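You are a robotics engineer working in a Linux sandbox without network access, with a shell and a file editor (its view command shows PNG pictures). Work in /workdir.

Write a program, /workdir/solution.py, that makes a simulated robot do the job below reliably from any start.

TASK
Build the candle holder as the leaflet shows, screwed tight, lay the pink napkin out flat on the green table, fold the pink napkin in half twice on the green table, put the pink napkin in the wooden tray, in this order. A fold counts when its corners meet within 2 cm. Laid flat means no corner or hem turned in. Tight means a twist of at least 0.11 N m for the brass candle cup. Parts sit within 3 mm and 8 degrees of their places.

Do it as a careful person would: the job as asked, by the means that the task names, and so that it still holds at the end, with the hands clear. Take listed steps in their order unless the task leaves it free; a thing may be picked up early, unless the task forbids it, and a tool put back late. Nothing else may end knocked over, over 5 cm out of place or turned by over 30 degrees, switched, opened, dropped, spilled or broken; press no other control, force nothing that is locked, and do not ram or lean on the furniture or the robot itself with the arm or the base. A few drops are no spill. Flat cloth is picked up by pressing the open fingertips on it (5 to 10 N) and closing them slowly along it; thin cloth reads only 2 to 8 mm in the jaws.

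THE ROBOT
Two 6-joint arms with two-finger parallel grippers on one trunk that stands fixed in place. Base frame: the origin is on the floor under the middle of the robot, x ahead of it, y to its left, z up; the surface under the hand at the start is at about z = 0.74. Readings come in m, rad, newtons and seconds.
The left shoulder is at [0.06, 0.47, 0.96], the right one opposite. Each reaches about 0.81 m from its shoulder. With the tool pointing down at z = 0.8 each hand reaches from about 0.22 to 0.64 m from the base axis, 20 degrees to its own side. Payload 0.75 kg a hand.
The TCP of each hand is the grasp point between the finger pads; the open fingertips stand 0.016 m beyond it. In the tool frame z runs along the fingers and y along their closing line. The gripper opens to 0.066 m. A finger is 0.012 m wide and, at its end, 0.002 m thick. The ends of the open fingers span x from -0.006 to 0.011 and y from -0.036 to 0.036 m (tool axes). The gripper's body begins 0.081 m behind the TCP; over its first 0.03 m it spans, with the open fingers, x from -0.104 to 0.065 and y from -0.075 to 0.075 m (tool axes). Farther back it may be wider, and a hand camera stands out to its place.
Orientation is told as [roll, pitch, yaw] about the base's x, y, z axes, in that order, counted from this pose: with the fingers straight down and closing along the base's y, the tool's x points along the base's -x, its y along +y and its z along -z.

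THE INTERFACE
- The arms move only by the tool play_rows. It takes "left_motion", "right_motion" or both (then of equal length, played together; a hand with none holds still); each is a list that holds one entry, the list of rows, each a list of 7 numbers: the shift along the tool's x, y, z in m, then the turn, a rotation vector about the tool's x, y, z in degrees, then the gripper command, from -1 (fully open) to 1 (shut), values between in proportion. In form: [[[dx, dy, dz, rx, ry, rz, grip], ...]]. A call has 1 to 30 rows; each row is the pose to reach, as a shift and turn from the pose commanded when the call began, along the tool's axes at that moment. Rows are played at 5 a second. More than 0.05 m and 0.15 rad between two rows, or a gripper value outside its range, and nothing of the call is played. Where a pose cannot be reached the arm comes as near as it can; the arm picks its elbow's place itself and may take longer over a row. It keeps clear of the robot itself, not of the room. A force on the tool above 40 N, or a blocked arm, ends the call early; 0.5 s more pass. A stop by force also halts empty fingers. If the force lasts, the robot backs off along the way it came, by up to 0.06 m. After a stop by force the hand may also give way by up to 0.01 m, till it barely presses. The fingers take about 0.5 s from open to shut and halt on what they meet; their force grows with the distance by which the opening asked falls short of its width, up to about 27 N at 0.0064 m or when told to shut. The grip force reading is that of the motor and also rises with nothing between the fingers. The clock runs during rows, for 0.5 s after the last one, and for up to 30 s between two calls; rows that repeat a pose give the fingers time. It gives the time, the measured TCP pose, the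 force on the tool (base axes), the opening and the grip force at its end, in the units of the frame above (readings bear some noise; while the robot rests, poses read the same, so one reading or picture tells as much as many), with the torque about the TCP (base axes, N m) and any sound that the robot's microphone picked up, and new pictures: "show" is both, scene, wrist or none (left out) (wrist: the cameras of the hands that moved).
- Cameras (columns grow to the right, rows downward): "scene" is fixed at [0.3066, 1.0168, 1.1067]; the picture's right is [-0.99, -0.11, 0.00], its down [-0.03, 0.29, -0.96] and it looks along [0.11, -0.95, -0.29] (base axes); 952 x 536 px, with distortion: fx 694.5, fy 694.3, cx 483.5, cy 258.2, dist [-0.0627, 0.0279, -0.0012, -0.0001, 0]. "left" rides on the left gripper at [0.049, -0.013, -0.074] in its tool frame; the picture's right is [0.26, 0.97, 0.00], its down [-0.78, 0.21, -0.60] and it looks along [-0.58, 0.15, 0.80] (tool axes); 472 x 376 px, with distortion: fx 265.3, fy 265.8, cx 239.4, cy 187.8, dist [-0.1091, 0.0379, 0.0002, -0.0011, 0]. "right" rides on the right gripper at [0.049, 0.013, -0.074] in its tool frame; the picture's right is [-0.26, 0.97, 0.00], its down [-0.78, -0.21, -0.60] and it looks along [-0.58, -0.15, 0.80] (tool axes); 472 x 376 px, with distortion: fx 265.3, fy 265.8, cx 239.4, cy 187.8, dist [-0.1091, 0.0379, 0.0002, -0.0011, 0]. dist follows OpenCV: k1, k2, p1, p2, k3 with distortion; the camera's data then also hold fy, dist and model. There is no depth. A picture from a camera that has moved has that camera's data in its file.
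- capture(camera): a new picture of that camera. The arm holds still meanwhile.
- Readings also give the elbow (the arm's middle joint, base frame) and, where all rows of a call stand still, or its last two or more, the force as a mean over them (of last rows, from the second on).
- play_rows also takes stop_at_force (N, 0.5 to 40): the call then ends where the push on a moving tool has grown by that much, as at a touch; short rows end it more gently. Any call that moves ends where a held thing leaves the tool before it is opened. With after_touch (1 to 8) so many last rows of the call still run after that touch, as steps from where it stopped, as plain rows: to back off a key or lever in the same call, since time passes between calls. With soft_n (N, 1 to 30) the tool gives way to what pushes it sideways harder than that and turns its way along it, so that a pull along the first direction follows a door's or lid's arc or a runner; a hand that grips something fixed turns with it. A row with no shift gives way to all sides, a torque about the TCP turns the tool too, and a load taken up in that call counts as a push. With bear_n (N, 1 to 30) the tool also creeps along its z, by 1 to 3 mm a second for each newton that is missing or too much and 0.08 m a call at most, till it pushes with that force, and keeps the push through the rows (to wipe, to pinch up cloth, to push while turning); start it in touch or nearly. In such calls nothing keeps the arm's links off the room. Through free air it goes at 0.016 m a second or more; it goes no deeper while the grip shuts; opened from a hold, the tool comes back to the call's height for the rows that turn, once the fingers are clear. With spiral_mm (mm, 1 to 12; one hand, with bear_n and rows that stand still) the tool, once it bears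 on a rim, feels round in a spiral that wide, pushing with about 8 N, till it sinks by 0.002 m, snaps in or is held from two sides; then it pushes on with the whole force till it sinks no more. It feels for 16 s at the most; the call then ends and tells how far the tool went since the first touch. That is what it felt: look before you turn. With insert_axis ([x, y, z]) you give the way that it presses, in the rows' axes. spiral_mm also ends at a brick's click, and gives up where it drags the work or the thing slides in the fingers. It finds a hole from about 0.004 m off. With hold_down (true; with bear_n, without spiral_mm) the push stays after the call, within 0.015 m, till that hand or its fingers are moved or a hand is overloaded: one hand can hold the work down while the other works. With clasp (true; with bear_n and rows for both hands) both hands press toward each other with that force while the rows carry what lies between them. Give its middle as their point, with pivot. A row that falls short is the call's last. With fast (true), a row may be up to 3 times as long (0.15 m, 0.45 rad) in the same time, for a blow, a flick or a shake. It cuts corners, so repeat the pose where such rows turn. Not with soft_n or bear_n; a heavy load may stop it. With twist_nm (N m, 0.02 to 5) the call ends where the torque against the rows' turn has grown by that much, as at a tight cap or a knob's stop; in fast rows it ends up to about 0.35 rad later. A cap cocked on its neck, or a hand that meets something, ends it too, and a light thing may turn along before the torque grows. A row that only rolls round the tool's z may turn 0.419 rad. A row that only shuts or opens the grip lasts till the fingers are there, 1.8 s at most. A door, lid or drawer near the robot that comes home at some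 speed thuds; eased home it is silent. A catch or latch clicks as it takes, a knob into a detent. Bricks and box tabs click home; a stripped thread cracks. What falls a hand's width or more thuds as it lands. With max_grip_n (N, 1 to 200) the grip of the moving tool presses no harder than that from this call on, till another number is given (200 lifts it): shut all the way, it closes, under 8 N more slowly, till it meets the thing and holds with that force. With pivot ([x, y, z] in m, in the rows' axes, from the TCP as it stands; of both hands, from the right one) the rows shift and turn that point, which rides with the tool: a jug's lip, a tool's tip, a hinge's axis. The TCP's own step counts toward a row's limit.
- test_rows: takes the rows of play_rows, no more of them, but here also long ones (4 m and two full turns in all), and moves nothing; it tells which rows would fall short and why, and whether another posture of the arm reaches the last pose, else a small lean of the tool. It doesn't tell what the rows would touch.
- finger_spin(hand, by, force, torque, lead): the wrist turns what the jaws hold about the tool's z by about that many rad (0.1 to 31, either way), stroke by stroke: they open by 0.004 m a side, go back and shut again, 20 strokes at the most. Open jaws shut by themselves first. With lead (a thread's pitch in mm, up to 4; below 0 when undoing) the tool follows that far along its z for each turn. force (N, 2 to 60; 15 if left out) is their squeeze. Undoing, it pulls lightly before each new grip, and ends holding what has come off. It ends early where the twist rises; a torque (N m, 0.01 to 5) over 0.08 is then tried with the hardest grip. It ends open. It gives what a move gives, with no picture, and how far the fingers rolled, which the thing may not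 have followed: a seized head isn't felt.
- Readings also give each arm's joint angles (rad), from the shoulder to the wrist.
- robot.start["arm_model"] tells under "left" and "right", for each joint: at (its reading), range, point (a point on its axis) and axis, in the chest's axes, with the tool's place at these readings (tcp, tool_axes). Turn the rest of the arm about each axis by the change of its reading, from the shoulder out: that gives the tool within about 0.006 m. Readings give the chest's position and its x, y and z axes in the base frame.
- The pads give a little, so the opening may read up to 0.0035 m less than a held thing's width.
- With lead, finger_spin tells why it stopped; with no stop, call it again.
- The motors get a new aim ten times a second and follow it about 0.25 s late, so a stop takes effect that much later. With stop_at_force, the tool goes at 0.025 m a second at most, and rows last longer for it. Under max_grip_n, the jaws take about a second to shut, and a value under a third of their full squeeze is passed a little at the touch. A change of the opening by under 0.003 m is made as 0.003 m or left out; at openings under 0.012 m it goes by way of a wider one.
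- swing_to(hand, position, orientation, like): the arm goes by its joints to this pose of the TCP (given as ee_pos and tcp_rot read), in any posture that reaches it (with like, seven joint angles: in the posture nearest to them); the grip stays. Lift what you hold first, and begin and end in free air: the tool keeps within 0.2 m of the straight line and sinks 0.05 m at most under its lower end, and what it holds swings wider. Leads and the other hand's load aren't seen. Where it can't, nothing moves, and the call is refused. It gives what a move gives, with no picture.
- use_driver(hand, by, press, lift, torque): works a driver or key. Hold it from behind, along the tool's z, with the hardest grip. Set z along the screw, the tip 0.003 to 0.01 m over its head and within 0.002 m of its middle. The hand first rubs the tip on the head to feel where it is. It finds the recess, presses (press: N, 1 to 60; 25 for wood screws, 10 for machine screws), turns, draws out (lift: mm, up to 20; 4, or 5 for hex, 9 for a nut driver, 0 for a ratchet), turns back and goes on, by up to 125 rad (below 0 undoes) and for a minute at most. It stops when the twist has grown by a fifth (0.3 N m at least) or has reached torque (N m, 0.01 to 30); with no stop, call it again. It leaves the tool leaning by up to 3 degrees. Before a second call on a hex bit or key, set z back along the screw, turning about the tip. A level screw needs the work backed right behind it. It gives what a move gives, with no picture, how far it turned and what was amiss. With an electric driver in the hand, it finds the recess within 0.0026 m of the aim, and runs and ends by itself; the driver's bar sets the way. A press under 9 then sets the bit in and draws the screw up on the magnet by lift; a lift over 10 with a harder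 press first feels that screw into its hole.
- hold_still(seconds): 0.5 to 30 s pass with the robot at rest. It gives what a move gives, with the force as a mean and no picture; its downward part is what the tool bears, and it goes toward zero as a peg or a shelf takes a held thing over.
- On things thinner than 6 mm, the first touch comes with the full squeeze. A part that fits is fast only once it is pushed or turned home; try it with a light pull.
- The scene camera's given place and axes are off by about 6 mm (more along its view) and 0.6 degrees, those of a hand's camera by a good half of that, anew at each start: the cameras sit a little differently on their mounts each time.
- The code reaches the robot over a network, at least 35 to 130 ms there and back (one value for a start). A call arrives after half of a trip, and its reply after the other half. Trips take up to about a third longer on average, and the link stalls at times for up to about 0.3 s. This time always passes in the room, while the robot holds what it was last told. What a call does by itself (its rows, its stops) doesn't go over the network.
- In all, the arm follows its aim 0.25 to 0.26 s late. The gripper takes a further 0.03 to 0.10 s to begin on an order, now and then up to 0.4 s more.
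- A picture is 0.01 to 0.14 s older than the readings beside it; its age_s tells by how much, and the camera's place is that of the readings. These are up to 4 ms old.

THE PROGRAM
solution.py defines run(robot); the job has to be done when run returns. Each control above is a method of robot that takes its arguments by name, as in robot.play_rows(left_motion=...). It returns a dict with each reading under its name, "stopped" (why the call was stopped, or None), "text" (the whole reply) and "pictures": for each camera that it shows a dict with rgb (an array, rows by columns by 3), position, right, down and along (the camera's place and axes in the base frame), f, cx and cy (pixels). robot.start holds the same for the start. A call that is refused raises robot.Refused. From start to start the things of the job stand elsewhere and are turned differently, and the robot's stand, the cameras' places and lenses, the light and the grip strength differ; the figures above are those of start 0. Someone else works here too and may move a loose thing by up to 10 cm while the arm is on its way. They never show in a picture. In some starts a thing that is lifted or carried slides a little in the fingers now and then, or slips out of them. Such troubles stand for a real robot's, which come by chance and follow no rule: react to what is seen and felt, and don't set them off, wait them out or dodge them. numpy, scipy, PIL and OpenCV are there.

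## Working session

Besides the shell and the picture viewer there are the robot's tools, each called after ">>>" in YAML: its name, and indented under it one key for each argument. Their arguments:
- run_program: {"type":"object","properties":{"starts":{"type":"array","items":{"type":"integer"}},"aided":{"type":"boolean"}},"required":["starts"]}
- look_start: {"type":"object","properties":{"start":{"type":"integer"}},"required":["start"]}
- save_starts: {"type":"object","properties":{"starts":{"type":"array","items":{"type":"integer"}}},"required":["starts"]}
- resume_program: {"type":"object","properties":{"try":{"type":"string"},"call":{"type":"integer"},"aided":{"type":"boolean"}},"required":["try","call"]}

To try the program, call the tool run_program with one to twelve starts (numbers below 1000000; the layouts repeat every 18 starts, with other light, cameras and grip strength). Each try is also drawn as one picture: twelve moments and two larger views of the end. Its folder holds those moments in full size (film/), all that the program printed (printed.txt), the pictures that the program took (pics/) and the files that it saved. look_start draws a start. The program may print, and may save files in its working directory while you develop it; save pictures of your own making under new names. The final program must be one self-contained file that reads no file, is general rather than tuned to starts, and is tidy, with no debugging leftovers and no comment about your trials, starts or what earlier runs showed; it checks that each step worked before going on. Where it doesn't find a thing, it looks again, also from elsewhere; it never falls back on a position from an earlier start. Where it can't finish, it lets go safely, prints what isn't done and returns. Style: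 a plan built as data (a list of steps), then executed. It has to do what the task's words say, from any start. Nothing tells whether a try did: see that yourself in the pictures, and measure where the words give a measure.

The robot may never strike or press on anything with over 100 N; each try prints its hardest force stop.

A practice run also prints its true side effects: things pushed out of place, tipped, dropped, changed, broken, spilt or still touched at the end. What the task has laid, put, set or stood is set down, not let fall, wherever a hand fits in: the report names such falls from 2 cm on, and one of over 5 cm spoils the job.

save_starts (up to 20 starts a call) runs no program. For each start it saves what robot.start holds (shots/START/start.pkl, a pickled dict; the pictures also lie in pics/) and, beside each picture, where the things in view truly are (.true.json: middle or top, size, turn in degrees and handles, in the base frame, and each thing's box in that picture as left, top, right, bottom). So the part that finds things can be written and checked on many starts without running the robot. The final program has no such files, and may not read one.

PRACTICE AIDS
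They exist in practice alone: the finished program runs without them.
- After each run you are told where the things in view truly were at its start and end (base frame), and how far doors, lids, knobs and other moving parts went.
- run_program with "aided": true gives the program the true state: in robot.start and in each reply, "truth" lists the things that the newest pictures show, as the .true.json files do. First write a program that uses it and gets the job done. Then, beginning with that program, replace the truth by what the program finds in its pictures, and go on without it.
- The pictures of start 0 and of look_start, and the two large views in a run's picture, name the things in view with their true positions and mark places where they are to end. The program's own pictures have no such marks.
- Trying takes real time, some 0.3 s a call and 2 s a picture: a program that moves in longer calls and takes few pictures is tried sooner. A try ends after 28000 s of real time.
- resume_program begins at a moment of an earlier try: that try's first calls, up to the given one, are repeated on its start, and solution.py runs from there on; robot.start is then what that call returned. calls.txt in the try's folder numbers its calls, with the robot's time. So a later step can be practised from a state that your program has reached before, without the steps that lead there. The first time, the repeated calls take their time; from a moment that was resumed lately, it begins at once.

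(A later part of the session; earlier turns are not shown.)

```bash
cd /workdir; for s in 4 112 1 22 130 40 11 58 29 76 47 94; do echo == $s; sed -n '/STEP fold the napkin in half$/,$p' runs/053_start$s/dev.txt | grep '^W\|^LOOK' | grep -v 'W carried\|W STEP\|W LEFT' | sed 's/0\.00//g; s/array//g' | cut -c1-200; done | head -230
```

```text
== 4
W turn [('left', 0, 0.041, [0.542, 0.213], [0.23, 0.203], [0.0, 0.0, 0.0, 0.0, 0.0, 0.0, 0.0, 0.0, 0.1], 0.0), ('right', 0, 0.041, [0.556, -0.102], [0.242, -0.116], [0.2, 0.1, 0.0, 0.0, 0.0, 0.0, 0.0,
W fine [([8.0, 9.0], [-2.0, 5.0]), ([8.0, -2.0], [-2.0, -3.0])] [[552, 214, 7], [568, -107, 1], [241, -117, 1], [233, 205, 4]]
W e [([-0. , -0.7]), ([1.8, 1.9])]
W scoop [0.0106, 0.0104] [14, 2] [14, 17]
W lifted [14, 17] 2 [[481, 205, 39], [490, -105, 38], [248, -119, 1], [236, 202, 4]]
W at [([-0., -1., -1.]), ([-1., -1., -1.])]
W let [[270, 203, 1], [262, -115, 21], [227, -117, 2], [235, 201, 2]]
LOOK 89 rt 466 area 0.549 [169. 309. 165. 318.] [353. 358.] [177. 330.] [10.  3.  3.  3.] True 0.53 0.761 [[270, 203, 1], [262, -115, 21], [227, -117, 2], [235, 201, 2]]
W turn [('right', 0, 0.041, [0.226, -0.114], [0.231, 0.196], [0.1, 0.1, 0.1, 0.1, 0.1, 0.2, 0.3, 0.5, 0.5], 0.43)]
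W fine [([0.0, -5.0], [-2.0, 10.0])] [[270, 203, 1], [262, -115, 21], [227, -117, 2], [235, 201, 2]]
W e [([-1. ,  0.4])]
W scoop [0.0122] [21] [18]
W lifted [18] 2 [[268, 201, 1], [262, -75, 70], [251, -44, 40], [234, 200, 2]]
W at [([-1.,  0., -3.])]
W let [[264, 200, 2], [251, 151, 11], [257, 167, 24], [232, 197, 5]]
LOOK 122 rt 629 area 0.289 [170. 151. 176. 163.] [232. 235.] [180. 186.] [12. 27.  1.  2.] True 0.29 0.778 [[264, 200, 2], [251, 151, 11], [257, 167, 24], [232, 197, 5]]
W turn [('left', 0.78, 0.036, [0.225, 0.043], [0.4, 0.199], [0.4, 0.3, 0.2, 0.1, 0.0, 0.0, 0.0, 0.0, 0.0], -0.0)]
W fine [([2.0, 0.0], [6.0, 3.0])] [[264, 200, 2], [251, 151, 11], [257, 167, 24], [232, 197, 5]]
W e [([-0.8, -0.8])]
W scoop [0.0116] [0.0] [0.0]
W lifted [0.0] 2 [[263, 200, 2], [248, 151, 16], [253, 165, 23], [231, 198, 5]]
W fine [([-2.0, -1.0], [6.0, 3.0])] [[263, 200, 2], [248, 151, 15], [252, 164, 23], [231, 198, 5]]
W e [([-0.4,  0.2])]
W scoop [0.0125] [0.0] [0.0]
W lifted [0.0] 2 [[261, 198, 2], [246, 148, 16], [250, 162, 23], [229, 197, 5]]
W fine [([-4.0, -3.0], [6.0, 3.0])] [[261, 198, 2], [246, 149, 16], [250, 162, 23], [229, 197, 5]]
W e [([-0.6,  1.6])]
W scoop [0.0106] [0.0] [0.0]
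W lifted [0.0] 2 [[257, 194, 2], [244, 146, 19], [247, 160, 23], [225, 193, 5]]
W fine [([-6.0, -15.0], [6.0, 3.0])] [[257, 194, 2], [244, 146, 19], [247, 161, 23], [225, 193, 5]]
W e [([-0.6, -0.9])]
W scoop [0.0113] [0.0] [0.0]
W lifted [0.0] 2 [[254, 190, 2], [241, 142, 19], [244, 157, 23], [222, 189, 5]]
W AGAIN no grip
== 112
W turn [('left', 0, 0.041, [0.557, 0.202], [0.245, 0.214], [0.0, 0.0, 0.0, 0.0, 0.0, 0.0, 0.0, 0.0, 0.0], 0.0), ('right', 0, 0.041, [0.544, -0.109], [0.242, -0.106], [0.1, 0.0, 0.0, 0.0, 0.0, 0.0, 0.0
W fine [([7.0, 9.0], [-1.0, 5.0]), ([7.0, -2.0], [-3.0, 0.0])] [[562, 202, 10], [554, -113, 1], [239, -107, 1], [245, 216, 1]]
W e [([ 1.5, -0.9]), ([2.2, 2.4])]
W scoop [0.0113, 0.0103] [16, 19] [14, 16]
W lifted [14, 16] 2 [[492, 200, 37], [479, -105, 34], [239, -105, 1], [247, 216, 1]]
W at [([-1., -0., -1.]), ([-1., -0.,  1.])]
W let [[299, 213, 2], [263, -100, 21], [225, -101, 1], [246, 218, 1]]
LOOK 78 rt 368 area 0.556 [172. 313. 169. 324.] [360. 362.] [179. 331.] [9. 0. 2. 1.] True 0.54 0.761 [[299, 213, 2], [263, -100, 21], [225, -101, 1], [246, 218, 1]]
W turn [('right', 0, 0.041, [0.227, -0.098], [0.245, 0.214], [0.1, 0.1, 0.0, 0.0, 0.0, 0.1, 0.3, 0.4, 0.6], 0.43)]
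W fine [([-2.0, -3.0], [-4.0, 6.0])] [[299, 213, 2], [263, -100, 21], [225, -101, 1], [246, 218, 1]]
W e [([0.3, 1.2])]
W scoop [0.0108] [19] [19]
W lifted [19] 2 [[297, 213, 2], [266, -49, 66], [235, -23, 38], [245, 218, 1]]
W at [([-0., -0., -1.])]
W let [[291, 217, 3], [256, 151, 26], [242, 177, 23], [243, 219, 1]]
LOOK 110 rt 517 area 0.295 [174. 171. 162. 160.] [232. 240.] [180. 184.] [10. 20.  2.  1.] True 0.3 0.776 [[291, 217, 3], [256, 151, 26], [242, 177, 23], [243, 219, 1]]
W turn [('left', 0.78, 0.036, [0.245, 0.044], [0.416, 0.211], [0.2, 0.1, 0.0, 0.0, 0.0, 0.0, 0.0, 0.0, 0.0], 0.0)]
W fine [([-12.0, -5.0], [-3.0, 6.0])] [[291, 217, 3], [256, 151, 26], [242, 177, 23], [243, 219, 1]]
W e [([-0.3,  0.3])]
W scoop [0.0108] [19] [19]
W lifted [19] 2 [[291, 217, 3], [253, 152, 19], [238, 182, 16], [243, 220, 1]]
W at [([-0.,  1., -1.])]
W let [[291, 218, 2], [311, 193, 2], [251, 209, 9], [244, 219, 1]]
LOOK 143 rt 675 area 0.286 [165. 151. 176. 164.] [229. 236.] [185. 169.] [11.  4. 10.  3.] True 0.29 0.769 [[291, 218, 2], [311, 193, 2], [251, 209, 9], [244, 219, 1]]
== 1
W turn [('left', 0, 0.041, [0.619, 0.153], [0.298, 0.159], [0.6, 0.3, 0.2, 0.1, 0.0, 0.0, 0.0, 0.0, 0.0], 0.0), ('right', 0, 0.041, [0.606, -0.151], [0.294, -0.15], [0.4, 0.2, 0.1, 0.0, 0.0, 0.0, 0.0,
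W fine [([1.0, 7.0], [-0.0, 7.0]), ([6.0, -3.0], [-2.0, -9.0])] [[611, 165, 6], [611, -151, 1], [289, -150, 1], [294, 169, 4]]
W e [([-2.4, -0.1]), ([-1.4,  1.8])]
W scoop [0.0114, 0.0102] [18, 21] [18, 18]
W lifted [18, 18] 2 [[541, 157, 41], [534, -148, 29], [289, -146, 1], [295, 168, 4]]
W at [([-0., -0.,  0.]), ([ 0., -1.,  1.])]
W let [[326, 166, 1], [315, -153, 22], [273, -144, 1], [292, 168, 4]]
LOOK 78 rt 400 area 0.554 [176. 297. 173. 320.] [353. 355.] [182. 326.] [10.  8.  3.  2.] True 0.54 0.762 [[326, 166, 1], [315, -153, 22], [273, -144, 1], [292, 168, 4]]
W turn [('right', 0, 0.041, [0.276, -0.142], [0.294, 0.155], [0.0, 0.0, 0.0, 0.0, 0.0, 0.0, 0.1, 0.3, 0.3], 0.3)]
W fine [([2.0, -13.0], [3.0, 13.0])] [[326, 166, 1], [315, -153, 22], [273, -144, 1], [292, 168, 4]]
W e [([ 0.8, -1.1])]
W scoop [0.0105] [21] [21]
W lifted [21] 2 [[324, 161, 3], [324, -109, 65], [270, -81, 50], [286, 154, 5]]
W at [([ 1.,  1., -1.])]
W let [[325, 177, 2], [293, 113, 24], [274, 144, 13], [287, 172, 7]]
LOOK 110 rt 571 area 0.293 [175. 147. 173. 160.] [227. 237.] [191. 177.] [18. 11.  2.  2.] True 0.28 0.78 [[325, 177, 2], [293, 113, 24], [274, 144, 13], [287, 172, 7]]
W turn [('left', 0.78, 0.036, [0.277, 0.015], [0.47, 0.156], [0.0, 0.0, 0.0, 0.0, 0.0, 0.0, 0.0, 0.0, 0.0], -0.0)]
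W fine [([2.0, 7.0], [3.0, 1.0])] [[325, 177, 2], [293, 113, 24], [274, 144, 13], [287, 172, 7]]
W e [([ 0.6, -2.2])]
W scoop [0.0141] [0.0135] [0.0135]
W lifted [0.0132] 1 [[336, 189, 1], [308, 125, 20], [296, 167, 11], [297, 182, 4]]
W at [([ 3., -2.,  2.])]
W let [[327, 186, 1], [368, 189, 2], [325, 194, 4], [300, 181, 15]]
LOOK 141 rt 737 area 0.151 [137.  51. 179. 141.] [203. 153.] [176. 144.] [50. 81.  4.  2.] True 0.16 0.784 [[327, 186, 1], [368, 189, 2], [325, 194, 4], [300, 181, 15]]
== 22
W turn [('left', 0, 0.041, [0.55, 0.214], [0.243, 0.216], [0.0, 0.0, 0.1, 0.1, 0.2, 0.3, 0.3, 0.3, 0.1], -0.25), ('right', 0, 0.041, [0.549, -0.097], [0.239, -0.103], [0.2, 0.1, 0.1, 0.1, 0.2, 0.3, 0.
W fine [([9.0, 10.0], [-1.0, 6.0]), ([9.0, -0.0], [-1.0, -3.0])] [[559, 213, 12], [561, -101, 1], [236, -103, 1], [244, 219, 1]]
W e [([ 2.6, -1.9]), ([0. , 3.9])]
W scoop [0.0129, 0.0104] [2, 17] [17, 17]
W lifted [17, 17] 2 [[487, 210, 50], [482, -92, 33], [242, -101, 1], [249, 218, 1]]
W at [([-1., -0.,  0.]), ([-0.,  1.,  0.])]
W let [[288, 214, 29], [299, -96, 3], [241, -101, 1], [238, 212, 1]]
LOOK 79 rt 437 area 0.503 [159. 304. 159. 320.] [345. 355.] [167. 329.] [2. 1. 1. 2.] True 0.51 0.769 [[288, 214, 29], [299, -96, 3], [241, -101, 1], [238, 212, 1]]
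W turn [('right', 1.57, 0.041, [0.241, -0.097], [0.235, 0.207], [0.0, 0.0, 0.0, 0.0, 0.1, 0.2, 0.4, 0.6, 0.6], 0.56)]
W fine [([1.0, -3.0], [-3.0, 5.0])] [[288, 214, 29], [299, -96, 3], [241, -101, 1], [238, 212, 1]]
W e [([-1.4, -2.1])]
W scoop [0.0109] [2] [2]
W lifted [2] 3 [[289, 214, 29], [319, -56, 40], [288, -55, 42], [238, 212, 1]]
W at [([-1., -0., -3.])]
W let [[302, 225, 22], [331, 198, 4], [266, 210, 27], [227, 220, 1]]
LOOK 112 rt 639 area 0.264 [157. 153. 163. 166.] [226. 227.] [167. 173.] [10.  1.  2.  4.] True 0.26 0.773 [[302, 225, 22], [331, 198, 4], [266, 210, 27], [227, 220, 1]]
W turn [('left', 0.78, 0.036, [0.227, 0.064], [0.393, 0.223], [0.3, 0.2, 0.1, 0.1, 0.2, 0.3, 0.3, 0.3, 0.3], -0.25)]
W fine [([4.0, 3.0], [-5.0, 7.0])] [[302, 225, 22], [331, 198, 4], [266, 210, 27], [227, 220, 1]]
W e [([1.1, 3.2])]
W scoop [98] [22] [17]
W lifted [17] 2 [[299, 225, 22], [328, 202, 5], [257, 206, 26], [226, 217, 1]]
W at [([-1.,  0.,  1.])]
W let [[327, 249, 18], [357, 224, 3], [304, 236, 14], [254, 234, 5]]
LOOK 143 rt 791 area 0.177 [113.  75. 186. 144.] [195. 163.] [167. 165.] [39. 37. 22.  3.] True 0.17 0.781 [[327, 249, 18], [357, 224, 3], [304, 236, 14], [254, 234, 5]]
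== 130
W turn [('left', 0, 0.041, [0.544, 0.216], [0.236, 0.21], [0.0, 0.0, 0.1, 0.1, 0.2, 0.3, 0.3, 0.1, 0.0], -0.1), ('right', 0, 0.041, [0.554, -0.101], [0.241, -0.108], [0.2, 0.1, 0.1, 0.1, 0.2, 0.3, 0.3
W fine [([7.0, 9.0], [-4.0, 3.0]), ([7.0, -2.0], [-3.0, -2.0])] [[552, 216, 11], [564, -106, 1], [237, -108, 1], [236, 212, 1]]
W e [([ 3.9, -3.3]), ([2.7, 3.4])]
W scoop [0.0123, 0.0117] [18, 0.0] [15, 0.0]
W lifted [15, 0.0] 1 [[477, 208, 48], [566, -81, 1], [245, -106, 1], [241, 213, 1]]
W fine [([-12.0, 6.0], [-4.0, 3.0]), ([7.0, 13.0], [-3.0, -2.0])] [[539, 212, 14], [564, -83, 1], [245, -106, 1], [241, 213, 1]]
W e [([2.1, 0.2]), ([1.6, 1.2])]
W scoop [0.0105, 0.0111] [21, 18] [21, 18]
W lifted [21, 18] 2 [[461, 211, 54], [486, -85, 37], [250, -109, 1], [241, 212, 1]]
W at [([-1., -1.,  0.]), ([-1.,  0., -0.])]
W let [[281, 214, 12], [293, -101, 5], [247, -107, 1], [218, 205, 1]]
LOOK 104 rt 554 area 0.503 [157. 308. 158. 321.] [351. 352.] [166. 333.] [6. 1. 3. 1.] True 0.5 0.757 [[281, 214, 12], [293, -101, 5], [247, -107, 1], [218, 205, 1]]
W turn [('right', 1.57, 0.041, [0.249, -0.105], [0.218, 0.201], [0.0, 0.0, 0.0, 0.0, 0.1, 0.2, 0.4, 0.6, 0.7], 0.56)]
W fine [([1.0, -3.0], [-5.0, 4.0])] [[281, 214, 12], [293, -101, 5], [247, -107, 1], [218, 205, 1]]
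W e [([ 1.2, -0.7])]
W scoop [0.0129] [18] [18]
W lifted [18] 1 [[284, 211, 10], [301, -39, 45], [253, -114, 1], [220, 205, 1]]
W fine [([1.0, -8.0], [-5.0, 4.0])] [[284, 211, 10], [305, -93, 7], [252, -115, 1], [220, 205, 1]]
W e [([ 0.7, -1.1])]
W scoop [0.0105] [21] [21]
W lifted [21] 2 [[283, 209, 11], [300, -45, 49], [294, -63, 45], [219, 203, 1]]
W at [([0., 2., 2.])]
W let [[292, 212, 10], [226, 185, 1], [248, 190, 38], [227, 215, 2]]
LOOK 153 rt 835 area 0.268 [159. 163. 164. 145.] [217. 229.] [183. 165.] [25.  1. 13. 10.] True 0.26 0.778 [[292, 212, 10], [226, 185, 1], [248, 190, 38], [227, 215, 2]]
W turn [('left', 0.78, 0.036, [0.218, 0.054], [0.372, 0.225], [0.4, 0.3, 0.2, 0.2, 0.2, 0.3, 0.3, 0.3, 0.3], -0.25)]
W fine [([6.0, 0.0], [10.0, -7.0])] [[292, 212, 10], [226, 185, 1], [248, 190, 38], [227, 215, 2]]
W e [([0.8, 0.2])]
W scoop [0.012] [24] [21]
W lifted [21] 1 [[293, 218, 4], [204, 168, -6], [218, 187, 14], [227, 213, 3]]
W at [([ 1.,  2., -2.])]
W let [[293, 204, 3], [267, 189, 51], [265, 201, 20], [236, 172, 4]]
LOOK 185 rt 957 area 0.181 [128.  76. 177. 146.] [197. 171.] [164. 166.] [68. 72.  7. 17.] True 0.18 0.791 [[293, 204, 3], [267, 189, 51], [265, 201, 20], [236, 172, 4]]
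== 40
W turn [('left', 0, 0.03, [0.563, 0.229], [0.252, 0.222], [0.0, 0.0, 0.0, 0.0, 0.0, 0.0, 0.0, 0.0, 0.0], 0.0), ('right', 0, 0.03, [0.568, -0.089], [0.253, -0.098], [0.4, 0.3, 0.2, 0.1, 0.0, 0.0, 0.0, 
W fine [([6.0, 5.0], [-3.0, 7.0]), ([8.0, -2.0], [-1.0, -1.0])] [[573, 233, 5], [579, -93, 1], [252, -100, 1], [255, 226, 2]]
W e [([ 2.7, -2.3]), ([0.5, 2. ])]
W scoop [0.0122, 0.0117] [21, 0.0] [18, 0.0]
W lifted [18, 0.0] 1 [[506, 220, 63], [580, -79, 1], [255, -101, 1], [256, 225, 2]]
W fine [([-3.0, -1.0], [-3.0, 7.0]), ([9.0, -1.0], [-1.0, -1.0])] [[555, 218, 24], [580, -84, 1], [255, -101, 1], [256, 225, 2]]
W e [([-0.2,  0.1]), ([-1.1,  0.5])]
W scoop [0.0106, 0.0122] [18, 05] [18, 05]
W lifted [18, 05] 1 [[498, 221, 65], [584, -75, 1], [259, -103, 1], [255, 223, 3]]
W fine [([-14.0, -2.0], [-3.0, 7.0]), ([12.0, 3.0], [-1.0, -1.0])] [[539, 220, 28], [584, -79, 1], [259, -103, 1], [255, 223, 3]]
W e [([-0.9,  1.5]), ([ 2. , -0.7])]
W scoop [0.0106, 0.0115] [21, 0.0] [21, 0.0]
W lifted [21, 0.0] 1 [[491, 224, 52], [587, -66, 1], [264, -106, 1], [254, 220, 3]]
W fine [([-14.0, -4.0], [-3.0, 7.0]), ([15.0, 8.0], [-1.0, -1.0])] [[560, 217, 12], [588, -71, 1], [264, -106, 1], [254, 220, 3]]
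W e [([-1.2,  1.6]), ([3. , 1.5])]
W scoop [0.0122, 0.012] [23, 0.0] [18, 0.0]
W lifted [18, 0.0] 1 [[492, 220, 49], [587, -68, 1], [264, -106, 1], [254, 220, 3]]
W AGAIN no grip
== 11
W turn [('left', 0, 0.03, [0.564, 0.151], [0.244, 0.145], [0.1, 0.0, 0.0, 0.0, 0.0, 0.0, 0.0, 0.0, 0.0], 0.0), ('right', 0, 0.03, [0.563, -0.158], [0.243, -0.176], [0.1, 0.0, 0.0, 0.0, 0.0, 0.0, 0.0, 
W fine [([1.0, 10.0], [-1.0, 1.0]), ([6.0, 1.0], [3.0, 2.0])] [[566, 154, 1], [572, -164, 1], [248, -178, 1], [246, 143, 1]]
W e [([ 1.9, -2.1]), ([-0.6, -1.3])]
W scoop [0.0122, 0.0125] [0.0, 19] [0.0, 15]
W lifted [0.0, 15] 1 [[576, 143, 1], [502, -167, 33], [257, -181, 1], [248, 139, 1]]
W fine [([3.0, 5.0], [-1.0, 1.0]), ([-4.0, -2.0], [3.0, 2.0])] [[576, 145, 1], [564, -160, 1], [257, -181, 1], [248, 139, 1]]
W e [([ 3.4, -3.4]), ([-0.4, -0.7])]
W scoop [0.0129, 0.0106] [19, 15] [15, 15]
W lifted [15, 15] 2 [[503, 141, 42], [501, -159, 26], [256, -179, 1], [253, 141, 1]]
W at [([-1., -1., -1.]), ([-2.,  1., -0.])]
W let [[297, 141, 3], [292, -165, 10], [238, -177, 1], [248, 139, 1]]
LOOK 107 rt 542 area 0.527 [161. 313. 166. 320.] [354. 358.] [173. 332.] [3. 2. 2. 6.] True 0.5 0.759 [[297, 141, 3], [292, -165, 10], [238, -177, 1], [248, 139, 1]]
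W turn [('right', 0, 0.041, [0.396, -0.18], [0.406, 0.14], [0.0, 0.0, 0.0, 0.0, 0.0, 0.2, 0.2, 0.4, 0.5], 0.29)]
W fine [([7.0, -4.0], [0.0, 0.0])] [[297, 141, 3], [292, -165, 10], [238, -177, 1], [248, 139, 1]]
W e [([ 0.6, -1.9])]
W scoop [0.0114] [3] [3]
W lifted [3] 1 [[303, 138, 3], [316, -154, 18], [275, -187, 3], [252, 137, 1]]
W at [([1., 2., 2.])]
W let [[302, 143, 3], [403, 39, 22], [419, -18, 19], [250, 138, 1]]
LOOK 135 rt 707 area 0.27 [160. 159. 164. 166.] [235. 225.] [168. 174.] [5. 3. 1. 7.] True 0.27 0.778 [[302, 143, 3], [403, 39, 22], [419, -18, 19], [250, 138, 1]]
W turn [('left', 0.4, 0.036, [0.42, -0.021], [0.245, 0.14], [0.1, 0.0, 0.0, 0.0, 0.0, 0.0, 0.0, 0.1, 0.1], -0.05)]
W fine [([-8.0, -10.0], [-0.0, -2.0])] [[302, 143, 3], [403, 39, 22], [419, -18, 19], [250, 138, 1]]
W e [([1.4, 1.1])]
W scoop [0.0118] [42] [42]
W lifted [42] 2 [[297, 141, 3], [386, 55, 20], [400, 30, 42], [246, 133, 1]]
W at [([-2.,  1.,  1.])]
W let [[303, 145, 2], [334, 113, 2], [282, 151, 10], [246, 138, 1]]
LOOK 168 rt 855 area 0.17 [154. 127. 166.  70.] [154. 213.] [214. 117.] [19. 40. 32. 94.] True 0.17 0.777 [[303, 145, 2], [334, 113, 2], [282, 151, 10], [246, 138, 1]]
== 58
W turn [('left', 0, 0.041, [0.549, 0.226], [0.243, 0.227], [0.0, 0.0, 0.1, 0.1, 0.2, 0.3, 0.3, 0.3, 0.1], -0.25), ('right', 0, 0.041, [0.55, -0.084], [0.24, -0.089], [0.3, 0.2, 0.1, 0.2, 0.2, 0.3, 0.4
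W fine [([7.0, 10.0], [-2.0, 4.0]), ([7.0, -2.0], [-1.0, -7.0])] [[556, 229, 11], [562, -89, 1], [240, -90, 1], [245, 229, 2]]
W e [([ 0.3, -0.8]), ([1.6, 2.1])]
W scoop [0.0104, 0.0112] [16, 0.0] [16, 0.0]
W lifted [16, 0.0] 1 [[485, 220, 66], [559, -85, 4], [243, -90, 1], [245, 227, 2]]
W fine [([6.0, 12.0], [-2.0, 4.0]), ([10.0, -2.0], [-1.0, -7.0])] [[554, 231, 11], [560, -86, 5], [243, -90, 1], [245, 227, 2]]
W e [([ 1.4, -1.1]), ([-0.2,  1.3])]
W scoop [0.0109, 0.0107] [16, 0.0] [16, 0.0]
W lifted [16, 0.0] 1 [[482, 223, 67], [568, -80, 6], [249, -93, 1], [244, 224, 2]]
W fine [([4.0, 16.0], [-2.0, 4.0]), ([15.0, 1.0], [-1.0, -7.0])] [[552, 237, 9], [567, -81, 7], [249, -93, 1], [244, 224, 2]]
W e [([ 1.7, -1.8]), ([0.4, 1.7])]
W scoop [0.0114, 0.0104] [18, 0.0] [18, 0.0]
W lifted [18, 0.0] 1 [[480, 228, 46], [572, -74, 6], [256, -97, 1], [242, 220, 2]]
W fine [([-15.0, 14.0], [-2.0, 4.0]), ([15.0, 3.0], [-1.0, -7.0])] [[521, 238, 11], [572, -75, 6], [256, -97, 1], [242, 220, 2]]
W e [([ 2.6, -2.5]), ([0.7, 0.5])]
W scoop [97, 99] [18, 0.0] [15, 0.0]
W lifted [15, 0.0] 1 [[467, 235, 50], [578, -60, 7], [263, -102, 1], [242, 215, 2]]
W AGAIN no grip
== 29
W turn [('left', 0, 0.041, [0.565, 0.153], [0.249, 0.162], [0.1, 0.0, 0.1, 0.1, 0.2, 0.3, 0.3, 0.3, 0.1], -0.25), ('right', 0, 0.041, [0.549, -0.158], [0.238, -0.15], [0.0, 0.0, 0.1, 0.1, 0.2, 0.3, 0.
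W fine [([9.0, 7.0], [-0.0, 9.0]), ([8.0, -2.0], [-1.0, -3.0])] [[576, 156, 1], [560, -163, 1], [238, -152, 1], [252, 168, 2]]
W e [([ 2.3, -4.7]), ([0.8, 2.8])]
W scoop [0.0123, 0.0126] [18, 18] [18, 18]
W lifted [18, 18] 2 [[501, 155, 37], [480, -159, 32], [237, -149, 1], [254, 168, 2]]
W at [([-0., -0., -1.]), ([-0., -1., -2.])]
W let [[311, 166, 3], [298, -153, 4], [214, -147, 1], [232, 164, 2]]
LOOK 91 rt 507 area 0.543 [174. 300. 173. 318.] [354. 354.] [182. 324.] [13.  8.  0.  1.] True 0.54 0.756 [[311, 166, 3], [298, -153, 4], [214, -147, 1], [232, 164, 2]]
W turn [('right', 0, 0.041, [0.387, -0.161], [0.403, 0.157], [0.0, 0.0, 0.0, 0.0, 0.0, 0.1, 0.3, 0.5, 0.5], 0.43)]
W fine [([2.0, -3.0], [0.0, 0.0])] [[311, 166, 3], [298, -153, 4], [214, -147, 1], [232, 164, 2]]
W e [([-1.8,  0.7])]
W scoop [96] [24] [21]
W lifted [21] 1 [[316, 163, 3], [314, -148, 20], [247, -160, 2], [236, 163, 2]]
W at [([2., 1., 1.])]
W let [[309, 166, 3], [354, 60, 19], [345, -13, 1], [229, 158, 2]]
LOOK 120 rt 663 area 0.274 [170. 145. 174. 151.] [230. 223.] [179. 177.] [8. 1. 8. 1.] True 0.28 0.773 [[309, 166, 3], [354, 60, 19], [345, -13, 1], [229, 158, 2]]
W turn [('left', 0.78, 0.036, [0.411, 0.013], [0.229, 0.157], [0.0, 0.0, 0.1, 0.1, 0.2, 0.3, 0.2, 0.1, 0.1], 0.03)]
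W fine [([-5.0, -9.0], [-9.0, -5.0])] [[309, 166, 3], [354, 60, 19], [345, -13, 1], [229, 158, 2]]
W e [([1.9, 1.1])]
```

```bash
cd /workdir; wc -l src/*.py dev/z11.py; ls runs | tail -14; cat dev/z11.py
```

```text
   149 src/10_geometry.py
   396 src/20_robot.py
    80 src/25_planning.py
   240 src/30_calibration.py
    91 src/40_seeing.py
   255 src/50_parts_seeing.py
   455 src/55_holder.py
   207 src/60_napkin_seeing.py
   549 src/65_napkin.py
    58 src/80_plan.py
   108 dev/z11.py
  2588 total
052_start76
052_start94
053_start1
053_start11
053_start112
053_start130
053_start22
053_start29
053_start4
053_start40
053_start47
053_start58
053_start76
053_start94
KEYS=[4,22,40,58,76,94,112,130,11,29,47,1]
#        lip1, back, seq, beta2, lip2
KINDS=[(0.041,0,'B',0,0.041),(0.041,-0.4,'B',1.57,0.041),(0.03,0,'A',0,0.041),(0.041,-0.4,'A',0,0.041),(0.03,-0.4,'B',0,0.03),(0.041,0,'B',0.78,0.036)]
VARIANTS=dict(zip(KEYS,[0,1,2,3,4,5,0,1,2,3,4,0]))
def corner_near(view,corner,first,second):
    steps=np.arange(-0.03,0.0601,0.001)
    places=corner+steps[:,None,None]*first+steps[:,None]*second
    points=np.dstack([places,np.full(places.shape[:2],TABLE_Z+0.002)])
    tint=view.sample(view.tint,points); free=view.sample(view.free.astype(np.float32),points)>0.99
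    votes=free*(2.0*is_cloth(tint)-1)
    total=votes[::-1,::-1].cumsum(0).cumsum(1)[::-1,::-1][15:46,15:46]-2e4*np.add.outer(steps[15:46]**2,steps[15:46]**2)
    i,j=np.unravel_index(total.argmax(),total.shape)
    return (steps[15+i]-0.0005)*first+(steps[15+j]-0.0005)*second
class Leaf:
    def __init__(s,corner,first,second,goal,beta,lip,back=0,miss=(0,0),up=0):
        s.corner,s.first,s.second,s.goal,s.lip,s.beta=corner,first,second,goal,lip,beta; s.gap=lip+0.006
        s.way=way=unit(goal+miss-corner); entry=0.011*(1-beta/(math.pi/4))
        s.dir=d=math.cos(beta)*first+math.sin(beta)*second
        p=corner+max(entry,0)*second+max(-entry,0)*first+lip*d; q=p+2*(((corner+goal+miss)/2-p)@way)*way
        c0=heading(d); c1=c0+2*wrap(heading(way)-c0); H=norm(q-p)/2
        s.stations=[Station(at(p-s.gap/2*d,0.001),c0),Station(at(p-0.001*d,0.001),c0)]
        for sh in (0.15,0.32,0.5,0.68,0.85,1):
            s.stations.append(Station(at(p+sh*(q-p),max(0.006+up,H*min(0.94,1-abs(2*sh-1)))),c0+(c1-c0)*sh,back*sh,min(1.2,0.45+sh)))
        s.stations.append(Station(at(q+0.018*toward(c1),0.008+up),c1,back,1.2))
        s.mirror=lambda e:e-2*(e@way)*way
def dev_turn(self,leaves,layers=1,look_goal=True):
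    body=self.body; arms=list(leaves); n=9
    poses=self.plan([{a:leaves[a].stations[k] for a in arms} for k in range(n)],3)[1]
    if not poses: raise Failed('no plan')
    say('W turn',[(a.name,round(l.beta,2),l.lip,l.corner.round(3).tolist(),l.goal.round(3).tolist(),[round(math.acos(-p[a][1][2,2]),1) for p in poses],round(float(poses[-2][a][1][:2,2]@l.way),2)) for a,l in leaves.items()])
    gap=leaves[arms[0]].gap; end={a:np.zeros(2) for a in arms}
    if look_goal:
        body.travel({a:drawn_back(a,poses[-1][a],0.14,0.05) if a in arms else park_pose(a) for a in body.arms},grip=-1,max_grip_n=200)
        body.move({a:[raised(poses[-1][a],0.05)] for a in arms})
        end={a:corner_near(body.view(a),l.goal,l.mirror(l.first),l.mirror(l.second)) for a,l in leaves.items()}
        body.move({a:[drawn_back(a,poses[-1][a],0.14,0.05)] for a in arms})
    for attempt in range(4):
        if attempt==0:
            body.travel({a:drawn_back(a,poses[0][a],0.14,0.05) if a in arms else park_pose(a) for a in body.arms},grip=grip_for(gap),max_grip_n=200)
        body.move({a:[raised(poses[0][a],0.045)] for a in arms},grip=grip_for(gap))
        begin={a:corner_near(body.view(a),l.corner,l.first,l.second) for a,l in leaves.items()}
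        say('W fine',[((1000*begin[a]).round().tolist(),(1000*end[a]).round().tolist()) for a in arms],dev_corners(body))
        P=[{a:(p[a][0]+np.r_[begin[a]+sh*(end[a]-begin[a]),0],p[a][1]) for a in arms} for p,sh in zip(poses,(0,0,0.15,0.32,0.5,0.68,0.85,1,1))]
        body.move({a:[raised(P[0][a],0.008)] for a in arms},speed=0.06); body.settle({a:raised(P[0][a],0.008) for a in arms},0.002,2)
        body.follow({a:[raised(P[0][a],0.003)]+[P[0][a]]*3 for a in arms},press=[0,0,3,6])
        say('W e',[(1000*(a.pos-P[0][a][0])[:2]@np.c_[l.dir,across(l.dir)]).round(1) for a,l in leaves.items()])
        dev_scoop(self,P[0],P[1],gap)
        body.move(legs([P[2]]),speed=0.06); t=dev_corners(body)
        if layers==2: body.view(arms[0])
        up=sum(c[2]>12 for c in t) if t else layers*len(arms)
        say('W lifted',[a.width for a in arms],up,t)
        if min(a.width for a in arms)>EMPTY and (layers==1 or up>=2): break
        back={a:(P[1][a][0]+np.r_[0.004*leaves[a].dir,0.003],P[1][a][1]) for a in arms}
        body.move(legs([back]),speed=0.06)
        body.follow({a:[between(back[a],raised(P[0][a],0.004),k/5) for k in range(1,6)] for a in arms},grip=[grip_for(w) for w in np.linspace(0.014,gap,5)],max_grip_n=200)
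    else: raise Failed('no grip')
    self.carry(P[3:5],0.1); self.carry(P[5:8],0.1); body.settle(P[7],0.002,2)
    say('W at',[(1000*(a.pos-P[7][a][0])).round() for a in arms]); body.view(arms[0])
    body.follow({a:[between(P[7][a],P[8][a],k/4) for k in range(1,5)] for a in arms},grip=[grip_for(w) for w in (0.014,0.026,0.038,0.05)],max_grip_n=200)
    body.move({a:[raised(a.pose,0.045)] for a in arms},speed=0.08)
    for a in arms: body.view(a)
    say('W let',dev_corners(body))
    body.move({a:[drawn_back(a,a.pose,0.11,0.05)] for a in arms})
def dev_scoop(self,start,end,gap,press=6):
    body=self.body; wide=gap
    for _ in range(5):
        widths=np.linspace(wide,0.012,math.ceil((wide-0.012)/0.0041)+1)[1:]
        stopped=body.follow({a:[between(start[a],end[a],(gap-w)/(gap-0.002)) for w in widths] for a in start},grip=[grip_for(w) for w in widths],press=press,max_grip_n=200)
        wide=max(a.width for a in start)
        if not stopped or wide<0.016: break
        say('W regather',wide)
    w0=[a.width for a in start]
    body.follow({a:[end[a]]*4 for a in start},grip=1,press=[press,press,press/2,press/4],max_grip_n=10)
    body.follow({a:[end[a],raised(end[a],0.002),raised(end[a],0.004)] for a in start},grip=1,press=[1,0,0])
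    w1=[a.width for a in start]
    body.still(start,[1,1],max_grip_n=200 if max(w1)<BUNCH else 10)
    say('W scoop',w0,w1,[a.width for a in start])
def feasible(self,arm,options):
    return next((l for l in options if self.plan([{arm:s} for s in l.stations],3)[1]),None)
def fold_once(self):
    L,R=self.body.arms; lip,back=KINDS[dev_variant(self.body)][:2]
    nl,nr,fr,fl=self.napkin.quad; u=unit(fl+fr-nl-nr); v=across(u)
    leaves={a:feasible(self,a,(Leaf(c,-u,-a.side*v,g,b,lip,back,0.003*u) for b in (0,0.25,0.5,0.78))) for a,c,g in ((L,fl,nl),(R,fr,nr))}
    if not all(leaves.values()): raise Failed('fold 1 out of reach')
    dev_turn(self,leaves); self.look()
def fold_again(self):
    L,R=self.body.arms; _,back,seq,beta,lip=KINDS[dev_variant(self.body)]
    nl,nr,fr,fl=self.napkin.quad; v=unit(nl-nr); u=-across(v)
    if seq=='B': leaf=feasible(self,R,(Leaf(nr,v,u,nl,b,lip) for b in (beta,0,0.4,0.78)))
    else: leaf=feasible(self,R,(Leaf(fr,v,-u,fl,b,lip,0,-s*v,s/2) for s in (0,0.02,0.04,0.06,0.09) for b in (0,0.3,0.6)))
    if not leaf: raise Failed('fold 2 out of reach')
    dev_turn(self,{R:leaf},2 if seq=='B' else 1,seq=='B'); n=self.look()
    goal,e=(fl,u) if seq=='B' else (nl,-u)
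    corner=n.rim[(n.rim@(v+e)).argmin()]
    leaf=feasible(self,L,(Leaf(corner,v,e,goal,b,0.036,back) for b in (0.78,0.4,1.2,0,1.57)))
    if not leaf: raise Failed('fold 2b out of reach')
    dev_turn(self,{L:leaf}); self.look()
def choose_site(self):
    def work(site):
        nl,nr,fr,fl=square(*site); u=toward(site[1]); v=across(u); L,R=self.body.arms
        return ([self.hem_stations(site,hem,HEM_SPAN) for hem in (NEAR,FAR)]+[[self.corner_stations(square(*site),d)] for d in (0,1)]
                +[[{a:s} for s in Leaf(c,-u,-a.side*v,g,0.5,0.041).stations] for a,c,g in ((L,fl,nl),(R,fr,nr))])
    self.site=next(self.sites((SIDE/2,SIDE/2),0.05,[(0.412,0,0)],work),None); say('W site',self.site)
Folder.fold_once=fold_once; Folder.fold_again=fold_again; Folder.choose_site=choose_site
def run(robot):
    robot,body,room,b,f=dev_setup(robot)
    f.swept=[FAR,FAR]
    dev_execute(robot,room,b,f,make_plan(b,f)[9:13],1000)
```

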